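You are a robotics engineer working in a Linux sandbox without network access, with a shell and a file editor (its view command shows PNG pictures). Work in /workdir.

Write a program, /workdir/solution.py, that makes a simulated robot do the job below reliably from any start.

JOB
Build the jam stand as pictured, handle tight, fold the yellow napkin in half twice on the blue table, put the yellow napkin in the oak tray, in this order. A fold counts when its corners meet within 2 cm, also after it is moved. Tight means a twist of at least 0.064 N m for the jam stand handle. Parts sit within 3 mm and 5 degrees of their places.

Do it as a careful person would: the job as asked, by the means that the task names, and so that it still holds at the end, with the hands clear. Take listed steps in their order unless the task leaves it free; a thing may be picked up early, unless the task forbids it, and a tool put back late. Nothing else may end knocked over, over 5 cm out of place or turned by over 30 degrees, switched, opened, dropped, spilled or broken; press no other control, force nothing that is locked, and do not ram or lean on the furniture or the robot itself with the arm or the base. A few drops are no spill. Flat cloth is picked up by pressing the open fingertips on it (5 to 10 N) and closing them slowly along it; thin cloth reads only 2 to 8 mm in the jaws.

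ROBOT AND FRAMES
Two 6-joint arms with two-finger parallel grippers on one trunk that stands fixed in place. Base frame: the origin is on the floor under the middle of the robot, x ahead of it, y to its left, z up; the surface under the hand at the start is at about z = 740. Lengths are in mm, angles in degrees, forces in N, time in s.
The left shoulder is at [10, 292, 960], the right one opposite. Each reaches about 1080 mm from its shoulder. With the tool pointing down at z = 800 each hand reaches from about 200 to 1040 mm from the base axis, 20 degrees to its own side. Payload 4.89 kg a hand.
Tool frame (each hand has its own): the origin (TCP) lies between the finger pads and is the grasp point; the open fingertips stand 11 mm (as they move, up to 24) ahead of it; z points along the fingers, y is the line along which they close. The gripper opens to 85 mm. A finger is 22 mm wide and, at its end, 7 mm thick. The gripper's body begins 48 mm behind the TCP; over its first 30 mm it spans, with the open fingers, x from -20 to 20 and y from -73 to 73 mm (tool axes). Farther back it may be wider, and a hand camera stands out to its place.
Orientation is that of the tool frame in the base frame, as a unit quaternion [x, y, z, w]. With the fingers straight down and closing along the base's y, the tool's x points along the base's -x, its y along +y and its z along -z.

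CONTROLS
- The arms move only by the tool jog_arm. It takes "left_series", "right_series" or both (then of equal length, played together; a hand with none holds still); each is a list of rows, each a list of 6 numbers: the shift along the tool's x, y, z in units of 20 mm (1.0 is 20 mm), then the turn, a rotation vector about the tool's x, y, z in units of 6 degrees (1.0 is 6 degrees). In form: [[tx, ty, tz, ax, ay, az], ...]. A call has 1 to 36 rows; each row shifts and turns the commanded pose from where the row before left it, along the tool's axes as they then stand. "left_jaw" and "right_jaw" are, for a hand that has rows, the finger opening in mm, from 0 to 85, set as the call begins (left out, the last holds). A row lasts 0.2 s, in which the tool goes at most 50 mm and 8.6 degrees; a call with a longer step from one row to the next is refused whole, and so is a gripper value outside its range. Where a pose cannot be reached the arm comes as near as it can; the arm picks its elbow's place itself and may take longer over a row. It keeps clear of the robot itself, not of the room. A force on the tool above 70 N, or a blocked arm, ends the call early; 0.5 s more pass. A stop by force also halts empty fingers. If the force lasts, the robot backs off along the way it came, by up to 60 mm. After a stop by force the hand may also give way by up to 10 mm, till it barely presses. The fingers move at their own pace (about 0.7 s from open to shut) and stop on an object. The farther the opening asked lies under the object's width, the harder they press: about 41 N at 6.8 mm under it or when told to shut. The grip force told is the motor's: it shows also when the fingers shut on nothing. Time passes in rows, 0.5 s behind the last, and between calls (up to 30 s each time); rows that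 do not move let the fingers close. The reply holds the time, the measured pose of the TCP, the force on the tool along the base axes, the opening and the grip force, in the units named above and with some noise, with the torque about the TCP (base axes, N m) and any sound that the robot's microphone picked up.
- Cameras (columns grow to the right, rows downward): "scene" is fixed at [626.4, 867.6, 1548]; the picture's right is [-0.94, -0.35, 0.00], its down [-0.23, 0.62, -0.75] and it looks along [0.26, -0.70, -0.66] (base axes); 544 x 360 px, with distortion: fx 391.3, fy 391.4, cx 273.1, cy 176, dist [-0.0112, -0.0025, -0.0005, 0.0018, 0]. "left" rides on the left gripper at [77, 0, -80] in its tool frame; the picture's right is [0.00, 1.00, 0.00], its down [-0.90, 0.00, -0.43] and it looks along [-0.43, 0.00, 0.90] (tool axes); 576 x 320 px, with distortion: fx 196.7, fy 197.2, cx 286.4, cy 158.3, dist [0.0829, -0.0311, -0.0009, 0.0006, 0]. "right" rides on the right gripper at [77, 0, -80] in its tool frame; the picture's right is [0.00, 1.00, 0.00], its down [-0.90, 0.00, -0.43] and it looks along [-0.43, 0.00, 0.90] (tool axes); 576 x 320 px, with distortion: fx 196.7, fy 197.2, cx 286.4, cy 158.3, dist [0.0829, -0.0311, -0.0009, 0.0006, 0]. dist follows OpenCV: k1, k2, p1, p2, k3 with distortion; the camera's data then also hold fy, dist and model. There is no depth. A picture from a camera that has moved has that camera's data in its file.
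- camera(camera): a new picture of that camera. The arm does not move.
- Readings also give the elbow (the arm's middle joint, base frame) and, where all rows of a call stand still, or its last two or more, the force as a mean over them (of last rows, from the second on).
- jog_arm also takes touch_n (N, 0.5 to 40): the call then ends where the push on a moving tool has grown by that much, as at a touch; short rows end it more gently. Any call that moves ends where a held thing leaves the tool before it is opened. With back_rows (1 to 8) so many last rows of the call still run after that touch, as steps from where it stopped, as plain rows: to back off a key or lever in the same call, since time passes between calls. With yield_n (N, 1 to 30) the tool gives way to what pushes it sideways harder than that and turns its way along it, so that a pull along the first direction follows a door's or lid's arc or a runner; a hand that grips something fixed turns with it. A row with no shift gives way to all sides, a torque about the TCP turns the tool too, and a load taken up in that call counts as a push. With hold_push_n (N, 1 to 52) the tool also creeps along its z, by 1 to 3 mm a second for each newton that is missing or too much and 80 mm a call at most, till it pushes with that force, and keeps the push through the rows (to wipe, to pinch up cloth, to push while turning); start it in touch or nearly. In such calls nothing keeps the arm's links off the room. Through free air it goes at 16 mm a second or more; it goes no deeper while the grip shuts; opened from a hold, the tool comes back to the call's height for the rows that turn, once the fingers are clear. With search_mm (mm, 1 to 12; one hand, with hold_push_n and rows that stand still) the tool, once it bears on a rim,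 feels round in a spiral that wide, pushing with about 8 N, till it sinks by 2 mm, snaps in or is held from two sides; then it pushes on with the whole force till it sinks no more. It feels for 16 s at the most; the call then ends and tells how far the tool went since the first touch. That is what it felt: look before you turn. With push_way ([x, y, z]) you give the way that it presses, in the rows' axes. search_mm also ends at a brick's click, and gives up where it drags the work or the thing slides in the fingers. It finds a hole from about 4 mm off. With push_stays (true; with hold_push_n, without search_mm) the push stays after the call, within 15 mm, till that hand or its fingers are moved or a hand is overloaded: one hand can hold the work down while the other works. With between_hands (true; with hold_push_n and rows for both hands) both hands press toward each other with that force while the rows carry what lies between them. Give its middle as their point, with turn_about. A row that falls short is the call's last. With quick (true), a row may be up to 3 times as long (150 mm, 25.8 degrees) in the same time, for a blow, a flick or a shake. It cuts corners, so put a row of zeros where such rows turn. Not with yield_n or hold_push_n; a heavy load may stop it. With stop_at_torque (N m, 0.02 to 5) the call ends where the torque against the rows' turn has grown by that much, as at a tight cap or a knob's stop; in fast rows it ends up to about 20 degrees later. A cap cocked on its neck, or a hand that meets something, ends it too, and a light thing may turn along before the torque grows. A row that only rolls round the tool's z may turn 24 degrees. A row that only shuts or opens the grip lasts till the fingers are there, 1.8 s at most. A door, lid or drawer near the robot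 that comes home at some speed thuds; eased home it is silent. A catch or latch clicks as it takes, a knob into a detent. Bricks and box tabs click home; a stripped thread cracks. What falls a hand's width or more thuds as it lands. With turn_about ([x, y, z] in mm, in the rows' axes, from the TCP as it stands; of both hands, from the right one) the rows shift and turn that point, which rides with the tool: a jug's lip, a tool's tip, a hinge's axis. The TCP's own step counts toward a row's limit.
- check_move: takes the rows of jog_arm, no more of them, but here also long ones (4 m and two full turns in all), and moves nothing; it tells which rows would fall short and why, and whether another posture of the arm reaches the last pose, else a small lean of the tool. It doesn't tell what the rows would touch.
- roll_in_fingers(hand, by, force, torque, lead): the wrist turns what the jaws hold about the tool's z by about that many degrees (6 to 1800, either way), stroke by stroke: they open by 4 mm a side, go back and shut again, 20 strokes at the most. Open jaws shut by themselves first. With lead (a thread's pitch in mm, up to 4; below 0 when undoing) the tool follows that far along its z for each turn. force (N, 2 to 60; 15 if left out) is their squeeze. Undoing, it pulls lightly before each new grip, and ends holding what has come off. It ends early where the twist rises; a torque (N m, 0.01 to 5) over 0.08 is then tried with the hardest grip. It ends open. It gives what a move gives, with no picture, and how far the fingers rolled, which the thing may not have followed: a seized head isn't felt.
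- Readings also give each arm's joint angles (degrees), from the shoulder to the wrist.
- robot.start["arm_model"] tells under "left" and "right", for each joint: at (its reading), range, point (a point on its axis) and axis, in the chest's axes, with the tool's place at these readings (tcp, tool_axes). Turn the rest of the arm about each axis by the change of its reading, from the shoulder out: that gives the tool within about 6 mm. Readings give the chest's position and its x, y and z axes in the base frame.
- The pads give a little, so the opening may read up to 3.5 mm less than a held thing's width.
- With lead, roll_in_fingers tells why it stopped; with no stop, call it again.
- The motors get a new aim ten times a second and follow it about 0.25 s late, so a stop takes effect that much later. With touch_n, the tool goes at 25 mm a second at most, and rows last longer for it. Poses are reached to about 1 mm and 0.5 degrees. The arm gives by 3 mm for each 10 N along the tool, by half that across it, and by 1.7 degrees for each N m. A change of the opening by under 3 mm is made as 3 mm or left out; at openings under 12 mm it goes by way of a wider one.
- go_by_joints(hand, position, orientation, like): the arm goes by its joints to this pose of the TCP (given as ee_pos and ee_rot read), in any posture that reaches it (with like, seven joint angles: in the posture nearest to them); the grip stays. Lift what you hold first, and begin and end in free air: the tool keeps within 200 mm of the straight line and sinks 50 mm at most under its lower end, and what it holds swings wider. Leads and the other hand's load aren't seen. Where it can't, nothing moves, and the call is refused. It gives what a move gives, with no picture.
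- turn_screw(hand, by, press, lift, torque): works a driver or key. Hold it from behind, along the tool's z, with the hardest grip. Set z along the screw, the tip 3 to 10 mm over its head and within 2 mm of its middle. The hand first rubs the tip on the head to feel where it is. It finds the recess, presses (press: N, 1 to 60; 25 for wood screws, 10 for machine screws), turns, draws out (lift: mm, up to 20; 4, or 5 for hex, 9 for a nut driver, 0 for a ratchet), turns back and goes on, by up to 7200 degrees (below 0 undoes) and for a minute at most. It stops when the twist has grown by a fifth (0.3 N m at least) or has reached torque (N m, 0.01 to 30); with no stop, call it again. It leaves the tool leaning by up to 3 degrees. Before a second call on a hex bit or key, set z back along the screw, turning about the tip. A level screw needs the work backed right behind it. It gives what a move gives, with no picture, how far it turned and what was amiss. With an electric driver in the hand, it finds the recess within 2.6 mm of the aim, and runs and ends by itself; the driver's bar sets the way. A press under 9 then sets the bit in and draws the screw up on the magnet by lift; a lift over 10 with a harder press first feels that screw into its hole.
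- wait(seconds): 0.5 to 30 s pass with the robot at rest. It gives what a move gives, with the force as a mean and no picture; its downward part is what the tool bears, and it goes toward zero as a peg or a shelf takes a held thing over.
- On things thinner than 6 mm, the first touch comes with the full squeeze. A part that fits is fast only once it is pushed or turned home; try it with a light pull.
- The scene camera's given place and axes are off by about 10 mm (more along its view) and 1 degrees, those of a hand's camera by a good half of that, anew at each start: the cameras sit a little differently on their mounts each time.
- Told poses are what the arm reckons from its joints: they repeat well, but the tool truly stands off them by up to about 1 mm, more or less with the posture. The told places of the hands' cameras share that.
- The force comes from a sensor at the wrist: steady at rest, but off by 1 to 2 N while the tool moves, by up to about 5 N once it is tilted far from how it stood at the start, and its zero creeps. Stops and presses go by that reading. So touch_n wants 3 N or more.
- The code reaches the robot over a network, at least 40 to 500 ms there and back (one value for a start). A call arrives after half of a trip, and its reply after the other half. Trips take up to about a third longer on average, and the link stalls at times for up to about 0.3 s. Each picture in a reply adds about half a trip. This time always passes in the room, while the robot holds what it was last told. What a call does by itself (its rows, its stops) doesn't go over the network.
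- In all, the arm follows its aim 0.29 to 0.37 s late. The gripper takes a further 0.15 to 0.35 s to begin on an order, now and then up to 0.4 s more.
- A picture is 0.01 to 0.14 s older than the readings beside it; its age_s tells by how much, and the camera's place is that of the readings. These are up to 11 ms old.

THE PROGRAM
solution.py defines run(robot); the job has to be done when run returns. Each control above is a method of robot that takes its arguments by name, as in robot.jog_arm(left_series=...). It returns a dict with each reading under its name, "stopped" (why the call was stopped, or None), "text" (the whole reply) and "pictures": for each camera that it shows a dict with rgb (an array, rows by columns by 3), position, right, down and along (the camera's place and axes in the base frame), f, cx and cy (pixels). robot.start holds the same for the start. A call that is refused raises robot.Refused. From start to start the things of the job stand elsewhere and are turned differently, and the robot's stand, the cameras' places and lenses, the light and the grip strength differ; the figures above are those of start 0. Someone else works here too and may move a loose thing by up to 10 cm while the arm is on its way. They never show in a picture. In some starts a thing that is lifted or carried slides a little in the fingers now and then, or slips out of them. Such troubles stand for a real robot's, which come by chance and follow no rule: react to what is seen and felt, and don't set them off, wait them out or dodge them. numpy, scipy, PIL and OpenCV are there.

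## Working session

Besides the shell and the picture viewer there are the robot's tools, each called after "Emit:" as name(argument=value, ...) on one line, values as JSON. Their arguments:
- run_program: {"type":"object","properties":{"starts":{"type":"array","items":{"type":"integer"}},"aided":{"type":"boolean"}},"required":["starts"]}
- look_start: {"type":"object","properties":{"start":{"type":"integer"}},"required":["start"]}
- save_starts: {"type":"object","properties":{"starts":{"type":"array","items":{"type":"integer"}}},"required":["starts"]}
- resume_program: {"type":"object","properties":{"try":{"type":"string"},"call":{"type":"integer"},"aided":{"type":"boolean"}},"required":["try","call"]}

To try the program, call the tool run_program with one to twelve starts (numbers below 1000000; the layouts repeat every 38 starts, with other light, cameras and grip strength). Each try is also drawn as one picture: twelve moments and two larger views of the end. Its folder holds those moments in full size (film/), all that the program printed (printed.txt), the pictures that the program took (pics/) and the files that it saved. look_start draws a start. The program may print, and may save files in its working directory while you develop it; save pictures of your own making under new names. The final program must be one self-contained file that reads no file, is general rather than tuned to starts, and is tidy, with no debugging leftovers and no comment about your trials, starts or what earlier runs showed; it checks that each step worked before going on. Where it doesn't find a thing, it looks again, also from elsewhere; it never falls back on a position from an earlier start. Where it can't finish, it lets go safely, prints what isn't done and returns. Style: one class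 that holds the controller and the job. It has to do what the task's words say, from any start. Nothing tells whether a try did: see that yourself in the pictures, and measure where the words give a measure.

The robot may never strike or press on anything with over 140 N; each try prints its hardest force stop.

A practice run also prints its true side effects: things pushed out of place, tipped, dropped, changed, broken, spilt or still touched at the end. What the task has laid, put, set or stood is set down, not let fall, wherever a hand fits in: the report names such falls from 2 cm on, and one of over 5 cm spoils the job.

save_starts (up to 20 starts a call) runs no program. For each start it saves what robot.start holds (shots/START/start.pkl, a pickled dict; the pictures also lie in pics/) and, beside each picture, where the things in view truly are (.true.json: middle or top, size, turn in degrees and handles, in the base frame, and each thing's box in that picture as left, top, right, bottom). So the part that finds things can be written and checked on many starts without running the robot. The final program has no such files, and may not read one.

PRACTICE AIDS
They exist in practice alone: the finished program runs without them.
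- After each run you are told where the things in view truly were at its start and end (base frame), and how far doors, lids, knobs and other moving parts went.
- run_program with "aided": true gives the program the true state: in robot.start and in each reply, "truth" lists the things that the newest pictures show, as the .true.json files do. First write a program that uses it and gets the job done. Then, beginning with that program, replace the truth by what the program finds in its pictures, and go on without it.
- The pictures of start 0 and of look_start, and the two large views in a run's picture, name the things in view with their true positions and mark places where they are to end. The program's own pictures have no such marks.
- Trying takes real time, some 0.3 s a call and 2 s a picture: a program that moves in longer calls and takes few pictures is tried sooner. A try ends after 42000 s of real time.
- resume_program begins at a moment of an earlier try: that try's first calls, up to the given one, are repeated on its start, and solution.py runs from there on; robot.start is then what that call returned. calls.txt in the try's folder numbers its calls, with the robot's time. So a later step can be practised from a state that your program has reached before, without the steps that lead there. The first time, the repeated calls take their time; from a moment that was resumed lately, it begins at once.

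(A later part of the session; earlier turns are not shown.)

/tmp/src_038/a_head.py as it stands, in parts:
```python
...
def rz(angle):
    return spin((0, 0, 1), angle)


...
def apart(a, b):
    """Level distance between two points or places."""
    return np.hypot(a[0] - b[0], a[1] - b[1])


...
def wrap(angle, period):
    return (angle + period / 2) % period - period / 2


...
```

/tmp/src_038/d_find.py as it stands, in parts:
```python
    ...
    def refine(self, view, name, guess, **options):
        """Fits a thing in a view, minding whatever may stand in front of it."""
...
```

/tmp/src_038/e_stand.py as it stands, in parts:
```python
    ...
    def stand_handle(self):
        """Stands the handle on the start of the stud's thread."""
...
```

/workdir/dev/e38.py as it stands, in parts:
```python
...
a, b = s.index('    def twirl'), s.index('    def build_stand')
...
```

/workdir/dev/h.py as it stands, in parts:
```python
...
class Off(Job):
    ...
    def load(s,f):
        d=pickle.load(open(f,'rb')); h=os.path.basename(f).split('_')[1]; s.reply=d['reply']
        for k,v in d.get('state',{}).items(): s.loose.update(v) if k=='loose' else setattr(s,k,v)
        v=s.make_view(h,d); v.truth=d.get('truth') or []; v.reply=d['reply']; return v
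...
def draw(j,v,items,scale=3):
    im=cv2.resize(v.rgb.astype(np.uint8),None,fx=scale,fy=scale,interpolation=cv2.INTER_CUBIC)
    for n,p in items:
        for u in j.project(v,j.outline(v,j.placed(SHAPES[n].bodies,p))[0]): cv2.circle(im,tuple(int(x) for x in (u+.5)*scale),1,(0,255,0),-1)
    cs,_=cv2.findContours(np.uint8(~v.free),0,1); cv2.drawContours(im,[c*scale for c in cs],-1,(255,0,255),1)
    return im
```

```bash
cd /workdir; cat dev/h.py dev/ed.py dev/v37.py; ls dev
```

```text
"""offline harness"""
import sys, pickle, glob, numpy as np, os
sys.path.insert(0,'/workdir/dev')
np.set_printoptions(precision=2, suppress=True, linewidth=200)
src=''.join(open(f).read() for f in sorted(glob.glob(os.environ.get('SRC','/workdir/src')+'/[a-y]_*.py')))
exec(compile(src,'job','exec'), globals())
FIX=pickle.load(open('/workdir/dev/fix.pkl','rb'))
class _R:
    start=pickle.load(open('/workdir/shots/0/start.pkl','rb'))
class Off(Job):
    def __init__(s): Job.__init__(s,_R)
    def load(s,f):
        d=pickle.load(open(f,'rb')); h=os.path.basename(f).split('_')[1]; s.reply=d['reply']
        for k,v in d.get('state',{}).items(): s.loose.update(v) if k=='loose' else setattr(s,k,v)
        v=s.make_view(h,d); v.truth=d.get('truth') or []; v.reply=d['reply']; return v
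def job(s):
    j=Off(); j.mounting={h:FIX[s,h] for h in HANDS}; j.load(f'/workdir/runs/017_start{s}/p01_right_cal.pkl'); j.load(f'/workdir/runs/017_start{s}/p09_left_cal.pkl'); return j
NAMES = dict(base='jam stand base', block='spoon block', lid='jam pot lid', marmalade='marmalade pot', raspberry='raspberry jam pot', handle='jam stand handle', tray='napkin tray', spoon='jam spoon')
NAMES.update({'lying ' + k: v for k, v in NAMES.items()})
def true(T,k):
    out=[]
    for t in T:
        if t['name']==NAMES[k]:
            if k.startswith('lying')!=(t.get('tilt',0)>45): continue
            c=t.get('centre',t.get('top')); z=740 if k=='tray' or k.startswith('lying') else t['foot_top_z'][0]
            out.append(np.r_[c[:2],z,t['yaw']+90])
    return out
def draw(j,v,items,scale=3):
    im=cv2.resize(v.rgb.astype(np.uint8),None,fx=scale,fy=scale,interpolation=cv2.INTER_CUBIC)
    for n,p in items:
        for u in j.project(v,j.outline(v,j.placed(SHAPES[n].bodies,p))[0]): cv2.circle(im,tuple(int(x) for x in (u+.5)*scale),1,(0,255,0),-1)
    cs,_=cv2.findContours(np.uint8(~v.free),0,1); cv2.drawContours(im,[c*scale for c in cs],-1,(255,0,255),1)
    return im
def sub(f,a,b):
    import glob
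    f=glob.glob('/workdir/src/'+f+'*')[0]
    s=open(f).read(); assert s.count(a)==1,(f,a,s.count(a)); open(f,'w').write(s.replace(a,b))
from h import *
from PIL import Image
ims=[]
for f in sys.argv[1:]:
    d=pickle.load(open(glob.glob('../runs/'+f+'*.pkl')[0],'rb')); ims.append(cv2.resize(d['rgb'],None,fx=1.5,fy=1.5,interpolation=cv2.INTER_CUBIC))
ims+=[ims[0]*0]*(len(ims)%2)
Image.fromarray(np.vstack([np.hstack(ims[k:k+2]) for k in range(0,len(ims),2)])).save('/tmp/o.png')
_e.py
_t.py
base.py
build.sh
col.py
crop.py
dry.py
dry2.py
e1.py
e10.py
e11.py
e12.py
e2.py
e3.py
e36.py
e37.py
e38.py
e39.py
e4.py
e40.py
e5.py
e6.py
e60.py
e61.py
e7.py
e8.py
e9.py
ed.py
eq.py
fix.pkl
h.py
inj1.py
inj2.py
inj3.py
inj4.py
jam6.py
kin.py
lg.sh
m6.py
mont.py
mounts.pkl
nap10.py
nap11.py
nap12.py
nap13.py
nap14.py
nap6.py
nap7.py
nap8.py
nap9.py
pk2.py
pokes.py
probe.py
r.sh
reach.py
res.sh
sheet.py
show.sh
sp1.py
tr1.py
v1.py
v10.py
v11.py
v12.py
v13.py
v14.py
v15.py
v16.py
v17.py
v18.py
v19.py
v2.py
v20.py
v21.py
v22.py
v23.py
v24.py
v25.py
v26.py
v27.py
v28.py
v29.py
v3.py
v30.py
v31.py
v32.py
v33.py
v34.py
v35.py
v36.py
v37.py
v38.py
v39.py
v4.py
v5.py
v6.py
v7.py
v8.py
v9.py
vars.py
vis.py
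vis2.py
which.py
x1.py
x2.py
x3.py
x4.py
x5.py
x6.py
xs.sh
xs2.sh
xs3.sh
```

```bash
cd /workdir; cat dev/lg.sh; grep -A1 "LOOK right confirm<bring<stand_handle" runs/03[1348]_*/log.txt | grep FIT | sed 's/runs.//; s/.log.txt- *//' | cut -c1-200
```

```text
#!/bin/bash
# compact log: lg.sh RUN START
grep -vE "^   (AT|SITS)|withdraw|^[0-9]+ LOOK|travel<survey" /workdir/runs/$1_start$2/log.txt | sed -e 's/; the commanded pose.*//' -e 's/stopped in row/stop/' -e 's/the force on the tool changed by as much as was asked/T/' -e 's/touch_down<seat<fit_part/td/' -e 's/<fit_part//' -e 's/(right hand)//' -e 's/ moved \[[^]]*\]//' -e 's/ R [0-9.]* / /' | tr -s ' ' | cut -c1-150
031_start1000FIT base [ 685.8 -274.3  740.     6.7] moved [-1.2 -0.3  0.  -0.2] sight 0.34 match 1.00 
031_start1001FIT base [ 684.2 -327.3  740.    -4.4] moved [-1.6 -0.1  0.   0.6] sight 0.26 match 1.00 
031_start1002FIT base [ 678.1 -343.9  740.     7.9] moved [-1.7 -0.1  0.  -0. ] sight 0.30 match 1.00 
031_start1003FIT base [ 681.2 -310.9  740.    -5.2] moved [ 0.6 -0.2  0.   0.4] sight 0.23 match 0.91 
031_start1004FIT base [ 682.7 -274.8  740.    -2.2] moved [-0.8 -0.6  0.   0.6] sight 0.33 match 0.97 
031_start1005FIT base [ 681.3 -295.4  740.     8.7] moved [0.1 0.6 0.  1.2] sight 0.25 match 0.78 
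031_start1006FIT base [ 673.7 -292.4  740.    -6.9] moved [-2.  -0.4 -0.   0.1] sight 0.25 match 1.00 
031_start1007FIT base [ 685.1 -310.1  740.    -2. ] moved [-0.  -0.7  0.   0.6] sight 0.32 match 0.89 
031_start1008FIT base [ 672.6 -303.2  740.     5.6] moved [-1.3 -0.3  0.   0.1] sight 0.33 match 0.97 
031_start1009FIT base [ 686.3 -286.4  740.     0.8] moved [-1.5 -0.2  0.   0.5] sight 0.32 match 0.98 
031_start1010FIT base [ 673.8 -326.4  740.     2.4] moved [-0.8  0.1  0.   0.7] sight 0.27 match 1.00 
031_start1011FIT base [ 684.8 -301.8  740.     5.4] moved [-0.3 -0.6  0.   0.9] sight 0.16 match 1.00 
033_start2000FIT base [ 676.8 -271.5  740.     2. ] moved [-1.1 -0.1  0.  -0. ] sight 0.27 match 1.00 
033_start2001FIT base [ 687.3 -285.4  740.     4.6] moved [-0.7 -0.2  0.   0.1] sight 0.32 match 1.00 
033_start2002FIT base [ 700.2 -287.2  740.     2.1] moved [-1.1 -0.3  0.   0.5] sight 0.28 match 1.00 
033_start2003FIT base [ 662.6 -318.9  740.    -0.9] moved [-1.6 -0.8 -0.   0.5] sight 0.28 match 1.00 
033_start2004FIT base [ 674.3 -318.4  740.    -3. ] moved [-1.1 -0.5  0.   0.6] sight 0.32 match 1.00 
033_start2005FIT base [ 682.5 -334.1  740.    -8.4] moved [-0.1  0.6  0.   0.9] sight 0.27 match 0.98 
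033_start2006FIT base [ 676.6 -300.6  740.    -3. ] moved [-1.6 -0.1 -0.   0.3] sight 0.28 match 1.00 
033_start2007FIT base [ 682.1 -317.6  740.    -4.5] moved [-0.4 -0.5  0.   0.7] sight 0.22 match 1.00 
033_start2008FIT base [ 696.8 -280.4  740.     3.5] moved [-1.3  0.6  0.  -0. ] sight 0.32 match 1.00 
033_start2009FIT base [ 682.9 -275.7  740.     2. ] moved [-1.1  0.3  0.   0.2] sight 0.29 match 1.00 
033_start2010FIT base [ 697.6 -288.   740.     2.1] moved [-1.6  0.2  0.   0.5] sight 0.24 match 1.00 
033_start2011FIT base [ 686.9 -278.5  740.    -7.1] moved [-0.7 -0.2  0.   0.4] sight 0.28 match 0.98 
034_start2012FIT base [ 684.7 -317.1  740.    -5.8] moved [-0.3  0.4  0.   0.9] sight 0.24 match 1.00 
034_start2013FIT base [ 703.7 -276.   740.    -2.6] moved [-0.6  0.6  0.   1. ] sight 0.28 match 0.82 
034_start2014FIT base [ 687.4 -292.7  740.    -3.3] moved [-0.6 -0.4  0.   0.8] sight 0.29 match 1.00 
034_start2015FIT base [ 703.3 -286.3  740.    -2. ] moved [-1.3 -0.6 -0.   0.7] sight 0.20 match 1.00 
034_start2016FIT base [ 676.9 -273.6  740.     5.4] moved [-1.3 -0.1  0.   0. ] sight 0.24 match 1.00 
034_start2017FIT base [ 685.1 -273.2  740.     0.6] moved [ 0.9  0.5  0.  -0.1] sight 0.26 match 0.96 
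034_start2018FIT base [ 682.7 -297.6  740.    -0.9] moved [-0.4 -0.1  0.   0.9] sight 0.25 match 1.00 
034_start2019FIT base [ 687.3 -298.2  740.     4.6] moved [-0.2  0.1  0.   0.6] sight 0.19 match 0.97 
034_start2020FIT base [ 669.3 -301.6  740.     2.8] moved [-1.6 -0.5 -0.   0. ] sight 0.23 match 1.00 
034_start2021FIT base [ 694.3 -275.8  740.    -1.8] moved [-0.4 -0.   0.   0.4] sight 0.37 match 0.84 
034_start2022FIT base [ 672.5 -338.3  740.    -3.1] moved [-1.5 -0.6  0.   0.6] sight 0.27 match 0.85 
034_start2023FIT base [ 686.2 -316.8  740.     0. ] moved [-1.9 -0.2  0.   0.1] sight 0.24 match 1.00 
038_start3000FIT base [ 683.4 -318.1  740.    -6.1] moved [-1.7 -0.2 -0.   0.5] sight 0.30 match 1.00 
038_start3001FIT base [ 701.3 -278.8  740.    -2.9] moved [-1.3 -0.3  0.   0.4] sight 0.33 match 0.98 
038_start3002FIT base [ 684.8 -293.4  740.    -3.5] moved [-1.   0.1  0.   0.6] sight 0.24 match 1.00 
038_start3003FIT base [ 702.5 -285.3  740.    -3.5] moved [-0.9 -0.5  0.  -0.4] sight 0.33 match 0.98 
038_start3004FIT base [ 680.1 -272.8  740.     5.4] moved [ 0.6  0.1  0.  -0.2] sight 0.23 match 0.98 
038_start3005FIT base [ 682.2 -272.8  740.     1.2] moved [-0.6 -0.2  0.   0.5] sight 0.24 match 1.00 
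038_start3006FIT base [ 681.2 -297.3  740.    -1.7] moved [-0.8 -0.5  0.  -0. ] sight 0.30 match 1.00 
038_start3007FIT base [ 684.7 -298.5  740.     3.9] moved [-1.8 -0.2 -0.   0.2] sight 0.27 match 0.78 
038_start3008FIT base [ 671.3 -300.2  740.     3.1] moved [-0.6 -0.1  0.   0.3] sight 0.34 match 1.00 
038_start3009FIT base [ 695.3 -277.5  740.    -1.3] moved [-0.8  0.7  0.   0.6] sight 0.28 match 0.98 
038_start3010FIT base [ 665.6 -336.3  740.   -12.9] moved [-8.1  2.   0.  -8.7] sight 0.21 match 0.79 
038_start3010FIT base [ 665.6 -335.7  740.   -13. ] moved [-7.8  2.1  0.  -9.2] sight 0.21 match 0.79 
038_start3011FIT base [ 686.2 -317.6  740.     0.3] moved [-1.1 -0.3  0.   0.7] sight 0.26 match 1.00 
```

```bash
cd /workdir/dev; python v37.py 038_start3010/p025 038_start3010/p037 038_start3010/p046 038_start3010/p060
```

```text
(no output)
```

View /tmp/o.png

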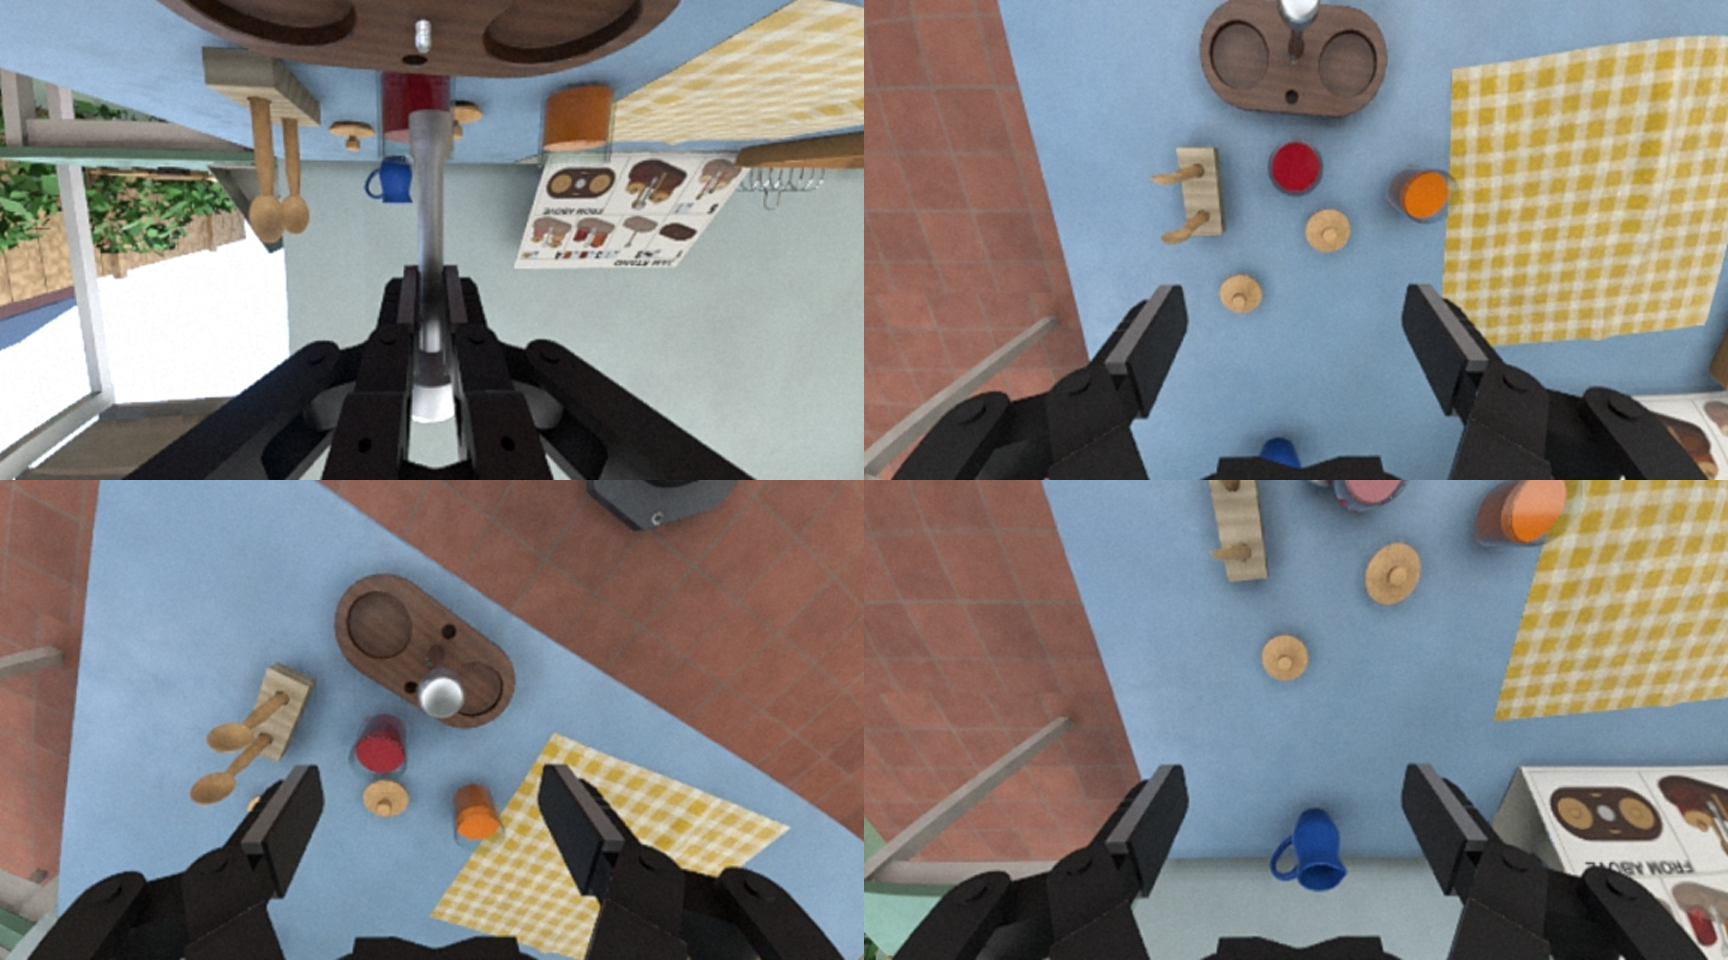

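```bash
cd /workdir/dev; cat > v40.py <<'E'
from h import *
import re
for f in sorted(glob.glob('../runs/03[348]_*/p*confirm-bring-stand_handle.pkl')):
    j=Off(); v=j.load(f); old=j.loose['base'][0]
    a=j.refine(v,'base',old); b=j.refine(v,'base',old,play=(4,4,0,2),reach=3)
    print(f[8:22],'wide',(a[0]-old)[[0,1,3]],'%.2f %.2f'%a[1:],' narrow',(b[0]-old)[[0,1,3]],'%.2f %.2f'%b[1:])
    if '3010' in f:
        from PIL import Image
        Image.fromarray(np.vstack([draw(j,v,[('base',p)])[:300] for p in (old,a[0],b[0])])).save('/tmp/o.png')
E
python v40.py
```

```text
033_start2000/ wide [-1.15 -0.1  -0.02] 0.27 1.00  narrow [-0.57 -0.07  0.08] 0.26 1.00
033_start2001/ wide [-0.67 -0.15  0.15] 0.32 1.00  narrow [-0.59 -0.18  0.05] 0.32 1.00
033_start2002/ wide [-1.12 -0.3   0.47] 0.28 1.00  narrow [-0.92 -0.32  0.23] 0.28 1.00
033_start2003/ wide [-1.59 -0.85  0.54] 0.28 1.00  narrow [-1.42 -0.83  0.35] 0.28 1.00
033_start2004/ wide [-1.06 -0.52  0.55] 0.32 1.00  narrow [-0.94 -0.5   0.37] 0.32 1.00
033_start2005/ wide [-0.06  0.57  0.9 ] 0.27 0.98  narrow [-0.17  0.32  0.39] 0.26 1.00
033_start2006/ wide [-1.59 -0.11  0.27] 0.28 1.00  narrow [-1.33 -0.03  0.2 ] 0.28 1.00
033_start2007/ wide [-0.41 -0.51  0.68] 0.22 1.00  narrow [-0.24 -0.46  0.38] 0.21 1.00
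033_start2008/ wide [-1.26  0.58 -0.01] 0.32 1.00  narrow [-1.05  0.58 -0.03] 0.32 1.00
033_start2009/ wide [-1.13  0.25  0.2 ] 0.29 1.00  narrow [-0.76  0.29  0.02] 0.29 1.00
033_start2010/ wide [-1.62  0.2   0.53] 0.24 1.00  narrow [-1.06  0.07  0.12] 0.24 1.00
033_start2011/ wide [-0.73 -0.23  0.44] 0.28 0.98  narrow [-0.65 -0.29  0.2 ] 0.29 1.00
034_start2012/ wide [-0.33  0.35  0.92] 0.24 1.00  narrow [-0.34  0.13  0.55] 0.24 1.00
034_start2013/ wide [-0.58  0.58  1.03] 0.28 0.82  narrow [-0.71  0.37  0.46] 0.28 0.84
034_start2014/ wide [-0.59 -0.4   0.81] 0.29 1.00  narrow [-0.38 -0.33  0.41] 0.29 1.00
034_start2015/ wide [-1.31 -0.58  0.68] 0.20 1.00  narrow [-0.93 -0.55  0.26] 0.20 1.00
034_start2016/ wide [-1.26 -0.13  0.04] 0.24 1.00  narrow [-0.94 -0.15  0.01] 0.25 1.00
034_start2017/ wide [ 0.9   0.49 -0.1 ] 0.26 0.96  narrow [0.67 0.71 0.06] 0.26 0.98
034_start2018/ wide [-0.4  -0.05  0.94] 0.25 1.00  narrow [-0.54 -0.22  0.37] 0.24 1.00
034_start2019/ wide [-0.24  0.13  0.64] 0.19 0.97  narrow [-0.09 -0.14  0.23] 0.20 0.97
034_start2020/ wide [-1.61 -0.53  0.  ] 0.23 1.00  narrow [-1.21 -0.43  0.1 ] 0.24 1.00
034_start2021/ wide [-0.38 -0.01  0.37] 0.37 0.84  narrow [-0.47 -0.05  0.27] 0.37 0.82
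034_start2022/ wide [-1.51 -0.63  0.6 ] 0.27 0.85  narrow [-1.15 -0.6   0.37] 0.27 0.85
034_start2023/ wide [-1.89 -0.25  0.13] 0.24 1.00  narrow [-1.59 -0.13  0.12] 0.24 1.00
038_start3000/ wide [-1.65 -0.22  0.49] 0.30 1.00  narrow [-1.35 -0.16  0.34] 0.30 1.00
038_start3001/ wide [-1.32 -0.34  0.4 ] 0.33 0.98  narrow [-0.92 -0.32  0.04] 0.33 0.97
038_start3002/ wide [-0.98  0.11  0.61] 0.24 1.00  narrow [-0.95 -0.01  0.32] 0.25 1.00
038_start3003/ wide [-0.91 -0.49 -0.37] 0.33 0.98  narrow [-0.65 -0.52 -0.22] 0.33 0.95
038_start3004/ wide [ 0.59  0.07 -0.25] 0.23 0.98  narrow [ 0.3  -0.05 -0.21] 0.23 1.00
038_start3005/ wide [-0.64 -0.23  0.49] 0.24 1.00  narrow [-0.63 -0.25  0.23] 0.24 1.00
038_start3006/ wide [-0.85 -0.49 -0.04] 0.30 1.00  narrow [-0.61 -0.43  0.04] 0.30 1.00
038_start3007/ wide [-1.78 -0.2   0.17] 0.27 0.78  narrow [-1.33  0.08  0.14] 0.27 0.77
038_start3008/ wide [-0.55 -0.08  0.26] 0.34 1.00  narrow [-0.5  -0.1   0.14] 0.34 1.00
038_start3009/ wide [-0.79  0.74  0.6 ] 0.28 0.98  narrow [-0.53  0.5   0.26] 0.27 0.98
038_start3010/ wide [-8.08  1.97 -8.73] 0.21 0.79  narrow [-0.73  0.24  0.55] 0.27 0.83
038_start3010/ wide [-7.78  2.09 -9.19] 0.21 0.79  narrow [-0.71  0.28  0.39] 0.27 0.87
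038_start3011/ wide [-1.11 -0.29  0.71] 0.26 1.00  narrow [-0.86 -0.34  0.4 ] 0.26 1.00
```

View /tmp/o.png

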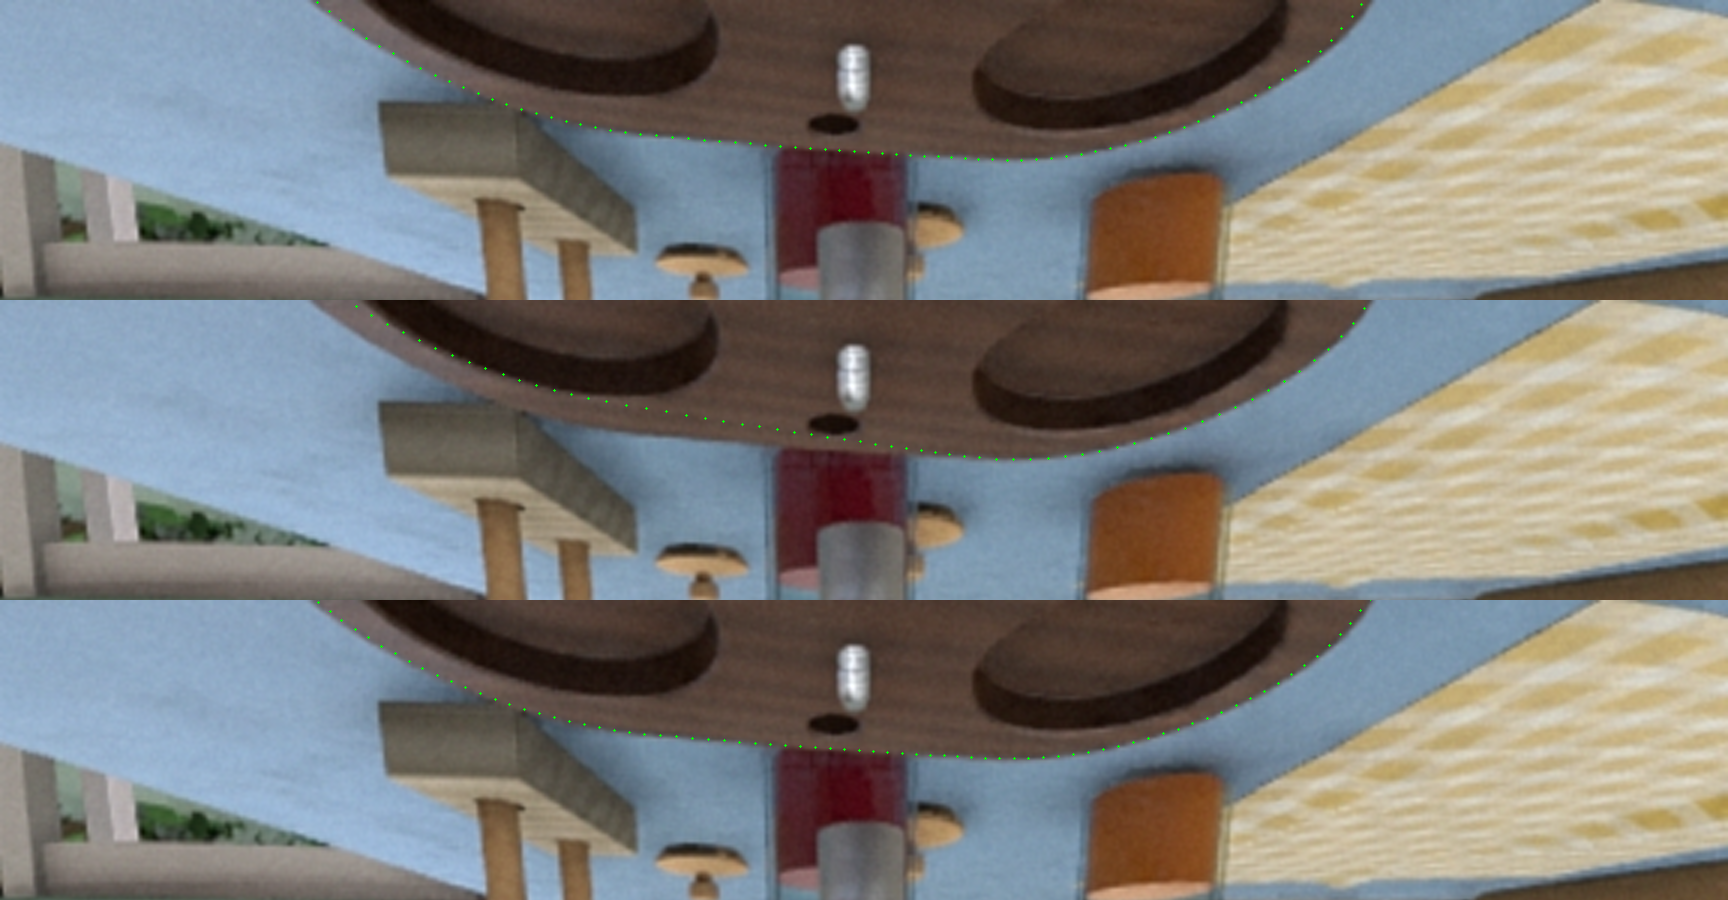

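```bash
cd /workdir/dev; cat > v41.py <<'E'
from h import *
import collections
S=collections.defaultdict(list)
for f in sorted(glob.glob('../runs/03[348]_*/p*confirm-bring*.pkl')+glob.glob('../runs/03[348]_*/p*confirm-tighten*.pkl')):
    j=Off(); v=j.load(f); old=j.loose['base'][0]
    a=j.refine(v,'base',old); b=j.refine(v,'base',old,play=(6,6,0,3),reach=3)
    key=j.held.name if j.held else 'tighten'
    S[key].append([apart(a[0],old),a[1],a[2],apart(b[0],old),b[1],b[2],apart(a[0],b[0])])
    if apart(a[0],old)>2.5 or apart(a[0],b[0])>1 or min(a[2],b[2])<0.7: print(f[8:27],key,'wide',wrap(a[0]-old,180)[[0,1,3]],'%.2f %.2f'%a[1:],' narrow',wrap(b[0]-old,180)[[0,1,3]],'%.2f %.2f'%b[1:])
for k,x in S.items(): print(k,len(x)); print(np.percentile(x,[0,10,50,90,100],axis=0))
E
python v41.py
```

```text
033_start2008/p084_ lid wide [-1.05  4.3  -1.04] 0.46 1.00  narrow [-0.62  4.24 -0.5 ] 0.47 1.00
034_start2013/p050_ marmalade wide [ 1.11 -0.89  1.82] 0.45 1.00  narrow [-0.04 -0.89  0.31] 0.45 1.00
034_start2014/p078_ raspberry wide [ 0.26  0.58 -1.64] 0.42 0.94  narrow [-0.79  0.6  -0.31] 0.42 0.94
038_start3010/p025_ handle wide [-8.08  1.97 -8.73] 0.21 0.79  narrow [-0.84  0.32  0.74] 0.26 0.81
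038_start3010/p039_ tighten wide [0.35 1.23 0.55] 0.87 0.48  narrow [0.39 1.21 0.62] 0.87 0.48
038_start3010/p109_ handle wide [-7.78  2.09 -9.19] 0.21 0.79  narrow [-0.68  0.33  0.52] 0.26 0.87
038_start3010/p127_ tighten wide [0.69 1.45 1.33] 0.87 0.48  narrow [0.53 1.35 1.16] 0.87 0.46
handle 37
[[0.28 0.19 0.78 0.26 0.2  0.77 0.05]
 [0.53 0.22 0.83 0.52 0.23 0.84 0.06]
 [1.15 0.27 1.   0.92 0.27 1.   0.17]
 [1.8  0.32 1.   1.52 0.32 1.   0.29]
 [8.32 0.37 1.   1.75 0.37 1.   7.43]]
tighten 41
[[0.05 0.85 0.48 0.05 0.85 0.46 0.  ]
 [0.19 0.87 0.99 0.19 0.87 0.99 0.  ]
 [0.34 0.88 1.   0.34 0.88 1.   0.01]
 [0.84 0.88 1.   0.84 0.88 1.   0.03]
 [1.61 0.89 1.   1.45 0.88 1.   0.19]]
marmalade 35
[[0.12 0.42 0.92 0.02 0.42 0.93 0.03]
 [0.48 0.43 0.94 0.3  0.43 0.94 0.14]
 [0.78 0.44 0.98 0.63 0.44 0.98 0.32]
 [1.38 0.45 1.   1.26 0.45 1.   0.82]
 [2.17 0.46 1.   1.34 0.46 1.   1.15]]
raspberry 35
[[0.15 0.42 0.91 0.24 0.42 0.91 0.01]
 [0.38 0.43 0.92 0.31 0.43 0.92 0.06]
 [0.66 0.44 0.96 0.57 0.44 0.96 0.31]
 [1.56 0.45 0.99 1.1  0.45 0.99 0.67]
 [2.3  0.46 1.   2.08 0.46 1.   1.04]]
lid 70
[[0.17 0.42 0.89 0.19 0.43 0.89 0.02]
 [0.3  0.43 0.95 0.31 0.43 0.95 0.06]
 [0.71 0.45 1.   0.71 0.45 1.   0.22]
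 [1.13 0.47 1.   1.11 0.47 1.   0.55]
 [4.43 0.5  1.   4.28 0.5  1.   0.78]]
spoon 69
[[0.02 0.27 0.81 0.   0.27 0.8  0.  ]
 [0.14 0.42 1.   0.11 0.42 1.   0.01]
 [0.31 0.43 1.   0.31 0.43 1.   0.03]
 [0.56 0.49 1.   0.56 0.49 1.   0.07]
 [0.81 0.49 1.   0.87 0.49 1.   0.41]]
```

```bash
cd /workdir/dev; cat > v42.py <<'E'
from h import *
import collections
rng=np.random.default_rng(0)
S=collections.defaultdict(list)
for f in sorted(glob.glob('../runs/03[48]_*/p*confirm-bring*.pkl')):
    j=Off(); v=j.load(f); old=j.loose['base'][0]
    good=j.refine(v,'base',old,play=(6,6,0,3),reach=3)[0]
    for k in range(12):
        d=rng.uniform(3,25) if k%2 else rng.uniform(25,100); a=rng.uniform(0,360)
        g=good+np.r_[rz(a)[:2,0]*d,0,rng.normal()*4*(k%3>0)]
        j.loose['base']=[g]
        w=j.refine(v,'base',g); n=j.refine(v,'base',g,play=(6,6,0,3),reach=3)
        S[j.held.name].append([d,apart(w[0],good),w[1],w[2],apart(n[0],good),n[1],n[2]])
for k,x in S.items():
    x=np.array(x); print(k,len(x))
    for nm,o in (('wide',1),('narrow',4)):
        for th in (0.5,0.6,0.7):
            ok=(x[:,o+1]>0.08)&(x[:,o+2]>th); print('  ',nm,th,'accepted right',(ok&(x[:,o]<2.5)).sum(),'wrong',(ok&(x[:,o]>=2.5)).sum(), 'wrong w sight>.15', (ok&(x[:,o]>=2.5)&(x[:,o+1]>.15)).sum())
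E
python v42.py
```

```text
handle 300
   wide 0.5 accepted right 120 wrong 21 wrong w sight>.15 21
   wide 0.6 accepted right 120 wrong 17 wrong w sight>.15 17
   wide 0.7 accepted right 120 wrong 11 wrong w sight>.15 11
   narrow 0.5 accepted right 39 wrong 19 wrong w sight>.15 19
   narrow 0.6 accepted right 39 wrong 13 wrong w sight>.15 13
   narrow 0.7 accepted right 38 wrong 7 wrong w sight>.15 7
marmalade 276
   wide 0.5 accepted right 87 wrong 7 wrong w sight>.15 7
   wide 0.6 accepted right 87 wrong 7 wrong w sight>.15 7
   wide 0.7 accepted right 87 wrong 6 wrong w sight>.15 6
   narrow 0.5 accepted right 35 wrong 4 wrong w sight>.15 4
   narrow 0.6 accepted right 35 wrong 4 wrong w sight>.15 4
   narrow 0.7 accepted right 35 wrong 4 wrong w sight>.15 4
raspberry 276
   wide 0.5 accepted right 77 wrong 11 wrong w sight>.15 10
   wide 0.6 accepted right 77 wrong 11 wrong w sight>.15 10
   wide 0.7 accepted right 77 wrong 10 wrong w sight>.15 10
   narrow 0.5 accepted right 28 wrong 3 wrong w sight>.15 3
   narrow 0.6 accepted right 28 wrong 3 wrong w sight>.15 3
   narrow 0.7 accepted right 28 wrong 2 wrong w sight>.15 2
lid 552
   wide 0.5 accepted right 125 wrong 15 wrong w sight>.15 14
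   wide 0.6 accepted right 125 wrong 7 wrong w sight>.15 6
   wide 0.7 accepted right 124 wrong 6 wrong w sight>.15 5
   narrow 0.5 accepted right 48 wrong 22 wrong w sight>.15 22
   narrow 0.6 accepted right 48 wrong 19 wrong w sight>.15 19
   narrow 0.7 accepted right 48 wrong 19 wrong w sight>.15 19
spoon 552
   wide 0.5 accepted right 121 wrong 13 wrong w sight>.15 13
   wide 0.6 accepted right 121 wrong 2 wrong w sight>.15 2
   wide 0.7 accepted right 120 wrong 0 wrong w sight>.15 0
   narrow 0.5 accepted right 62 wrong 8 wrong w sight>.15 8
   narrow 0.6 accepted right 60 wrong 0 wrong w sight>.15 0
   narrow 0.7 accepted right 59 wrong 0 wrong w sight>.15 0
```

```bash
cd /workdir; grep -l "find_base_again" runs/0*/log.txt; cd dev; cat >> v42.py <<'E'
print('rule: stay within 3 mm')
S=collections.defaultdict(list)
for f in sorted(glob.glob('../runs/03[48]_*/p*confirm-bring*.pkl')):
    j=Off(); v=j.load(f); old=j.loose['base'][0]
    good=j.refine(v,'base',old,play=(6,6,0,3),reach=3)[0]
    for k in range(12):
        d=rng.uniform(3,25) if k%2 else rng.uniform(25,100); a=rng.uniform(0,360)
        g=good+np.r_[rz(a)[:2,0]*d,0,rng.normal()*4*(k%3>0)]
        j.loose['base']=[g]
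        n=j.refine(v,'base',g,play=(6,6,0,3),reach=3)
        if apart(n[0],g)<4 and n[2]>0.6 and n[1]>0.08 and apart(n[0],good)>2.5: print(f[8:27],j.held.name,(g-good)[[0,1,3]],(n[0]-good)[[0,1,3]],'%.2f %.2f'%n[1:])
E
sed -i 's/^for f in sorted(glob.glob(.\.\.\/runs\/03\[48\]_\*\/p\*confirm-bring\*.pkl.)):$/&/' v42.py; python - <<'E'
s=open('v42.py').read()
i=s.index("S=collections"); k=s.index("print('rule")
open('v43.py','w').write(s[:i]+s[k:])
E
python v43.py
```

```text
runs/021_start58/log.txt
rule: stay within 3 mm
034_start2015/p081_ raspberry [-3.07 -1.31  4.46] [-3.17 -0.06  4.05] 0.45 0.96
034_start2016/p113_ lid [-4.18 -1.22  6.54] [-4.31 -0.69  5.59] 0.44 0.93
034_start2017/p023_ handle [ 6.74 -3.35 -3.13] [ 3.43 -2.42 -2.84] 0.27 0.70
034_start2017/p115_ lid [2.88 2.53 5.86] [3.57 0.4  4.57] 0.44 0.95
034_start2019/p025_ handle [ 4.25  2.41 -4.78] [ 3.62 -0.78 -3.98] 0.20 0.67
034_start2023/p099_ lid [-4.87 -0.85  5.44] [-3.91 -0.22  4.94] 0.44 0.92
038_start3001/p120_ lid [ 3.12  3.04 -6.39] [ 3.48 -0.58 -4.57] 0.46 0.94
038_start3005/p090_ lid [-6.11 -3.24 -9.06] [-6.65  0.34 -8.38] 0.49 0.81
038_start3007/p092_ lid [4.1  1.99 4.32] [2.91 0.35 3.77] 0.45 0.99
038_start3008/p078_ lid [ 6.92 -0.59  3.43] [3.02 0.18 3.85] 0.42 0.99
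```

```bash
cd /workdir; for f in runs/03[1348]_*/log.txt; do grep -B1 "release<stand_handle" $f | grep TOUCH; done | sort | uniq -c | tr '\n' ';'; echo; cd dev; cat tr1.py; python tr1.py 031 033 034 037 038
```

```text
      5    TOUCH -0.1;      2    TOUCH -0.2;      2    TOUCH -3.0;      6    TOUCH 0.0;     10    TOUCH 0.1;     12    TOUCH 0.2;      3    TOUCH 0.3;      5    TOUCH 0.4;      2    TOUCH 0.5;      1    TOUCH 0.6;      1    TOUCH 0.7;
import re,glob,sys,numpy as np
rows=[]
for run in sys.argv[1:]:
  for f in sorted(glob.glob('/workdir/runs/%s_start*/log.txt'%run)):
    t=open(f).read()
    tr=re.findall(r'TRAY \[\s*([^\]]*)\]',t)
    if len(tr)<2: continue
    tray=np.array(tr[-1].split(),float)
    tail=t[t.rfind('TRAY'):]
    m=re.findall(r'CLOTH \(array\(\[([^\]]*)\]\), np.float64\(([^)]*)\), array\(\[([^\]]*)\]',tail)
    if not m: continue
    c=np.array(m[-1][0].split(','),float); yaw=float(m[-1][1]); s=np.array(m[-1][2].split(','),float)
    F=re.search(r'L [\d.]+ lay_in_tray \S+ \S+ \S+ F \[([^\]]*)\]',tail)
    rows.append((tray[0]-tray[1],f.split('/')[-2],tray.round(),(c[:2]-tray[:2]).round(),round(yaw-tray[3]),s.round(),F and F.group(1)))
for r in sorted(rows,key=lambda r:r[0]): print(round(r[0]),*r[1:])
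352 038_start3006 [765. 412. 740.   4.] [-8.  6.] -1 [176. 180.] -1.1, -1.5, 3.4
354 034_start2018 [766. 412. 740.   5.] [-6.  9.] -3 [177. 181.] -1.2, -0.6, 3.5
374 034_start2012 [808. 434. 740.  15.] [-11.   5.] -4 [176. 180.] -0.7, -0.6, 2.7
375 038_start3000 [808. 433. 740.  15.] [-12.   4.] -2 [176. 180.] -0.7, -1.5, 3.9
387 034_start2015 [812. 426. 740.  -1.] [-8.  8.] -3 [178. 180.] -0.9, -0.6, 0.6
387 034_start2013 [827. 440. 740. -19.] [-3.  8.] -1 [178. 179.] -1.3, -0.7, 6.4
389 038_start3001 [826. 437. 740. -19.] [-1.  7.] -1 [176. 178.] 0.0, 0.1, 3.4
390 038_start3003 [813. 422. 740.  -1.] [-6.  7.] -1 [175. 179.] -1.7, -0.4, 3.0
392 037_start2026 [804. 412. 740.  12.] [-10.   7.] -1 [177. 179.] -0.9, -0.2, 0.0
404 037_start2033 [801. 396. 740. -24.] [ 1. 18.] -5 [175. 182.] -0.5, 0.2, -0.3
411 037_start2027 [826. 414. 740.   6.] [-8.  7.] -2 [176. 181.] 0.0, 0.1, 0.4
411 037_start2030 [819. 408. 740.  -7.] [-5.  6.] -1 [177. 180.] 0.4, 0.6, 0.2
429 037_start2032 [860. 431. 740.  -3.] [-11.   8.] -2 [177. 180.] -0.1, -1.0, 0.0
447 034_start2023 [880. 433. 740.  22.] [-12.   4.] -3 [175. 178.] -0.8, -0.9, 3.0
447 038_start3011 [880. 433. 740.  22.] [-12.   4.] -4 [172. 181.] -0.1, -1.0, 3.8
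459 037_start2024 [856. 397. 740. -16.] [-6. 10.] -2 [178. 180.] -0.5, -0.3, -0.2
470 037_start2025 [848. 378. 740.   7.] [-12.   8.] -5 [176. 181.] 0.2, 0.0, -0.4
473 038_start3002 [901. 428. 740.   4.] [-8.  7.] -2 [174. 180.] -0.4, -1.1, 4.0
476 034_start2014 [904. 428. 740.   4.] [-8.  6.] -2 [173. 179.] -0.9, -1.2, 4.8
483 034_start2019 [892. 409. 740.  24.] [-13.   3.] -4 [176. 177.] 0.7, -1.1, 2.6
484 038_start3007 [890. 406. 740.  24.] [-13.  14.] -6 [173. 192.] -0.1, -2.1, 4.7
487 034_start2020 [905. 418. 740.  16.] [-9.  5.] -3 [173. 178.] -0.1, -0.6, 3.4
487 034_start2021 [880. 392. 740.   0.] [-6.  7.] -4 [175. 180.] -1.0, -1.9, 8.5
488 038_start3008 [906. 418. 740.  16.] [-13.   7.] -4 [175. 180.] -0.6, -0.4, 4.1
491 038_start3009 [881. 390. 740.   1.] [-10.   8.] -3 [176. 183.] -1.7, -1.2, 5.9
522 034_start2016 [919. 397. 740. -12.] [-4.  5.] 1 [174. 180.] -1.7, -1.6, 11.0
523 037_start2029 [897. 374. 740.  -5.] [-2.  8.] -2 [176. 181.] 0.5, -0.4, -0.7
526 038_start3004 [920. 395. 740. -12.] [-3.  6.] 0 [176. 179.] -1.3, -0.6, 2.1
541 037_start2031 [920. 378. 740.   9.] [-2.  2.] 4 [174. 181.] 0.3, 0.8, 0.3
560 038_start3005 [937. 376. 740.  -1.] [6. 4.] 0 [174. 182.] -1.6, -1.9, 6.1
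564 034_start2017 [940. 376. 740.  -1.] [-3. 54.] -26 [168. 173.] -2.0, -2.7, 3.2
564 037_start2017 [939. 376. 740.  -1.] [-2.  4.] 1 [172. 181.] -1.0, -1.3, -0.8
566 034_start2022 [955. 388. 740.  -1.] [-3.  6.] 0 [173. 179.] 0.1, -1.2, 5.3
```

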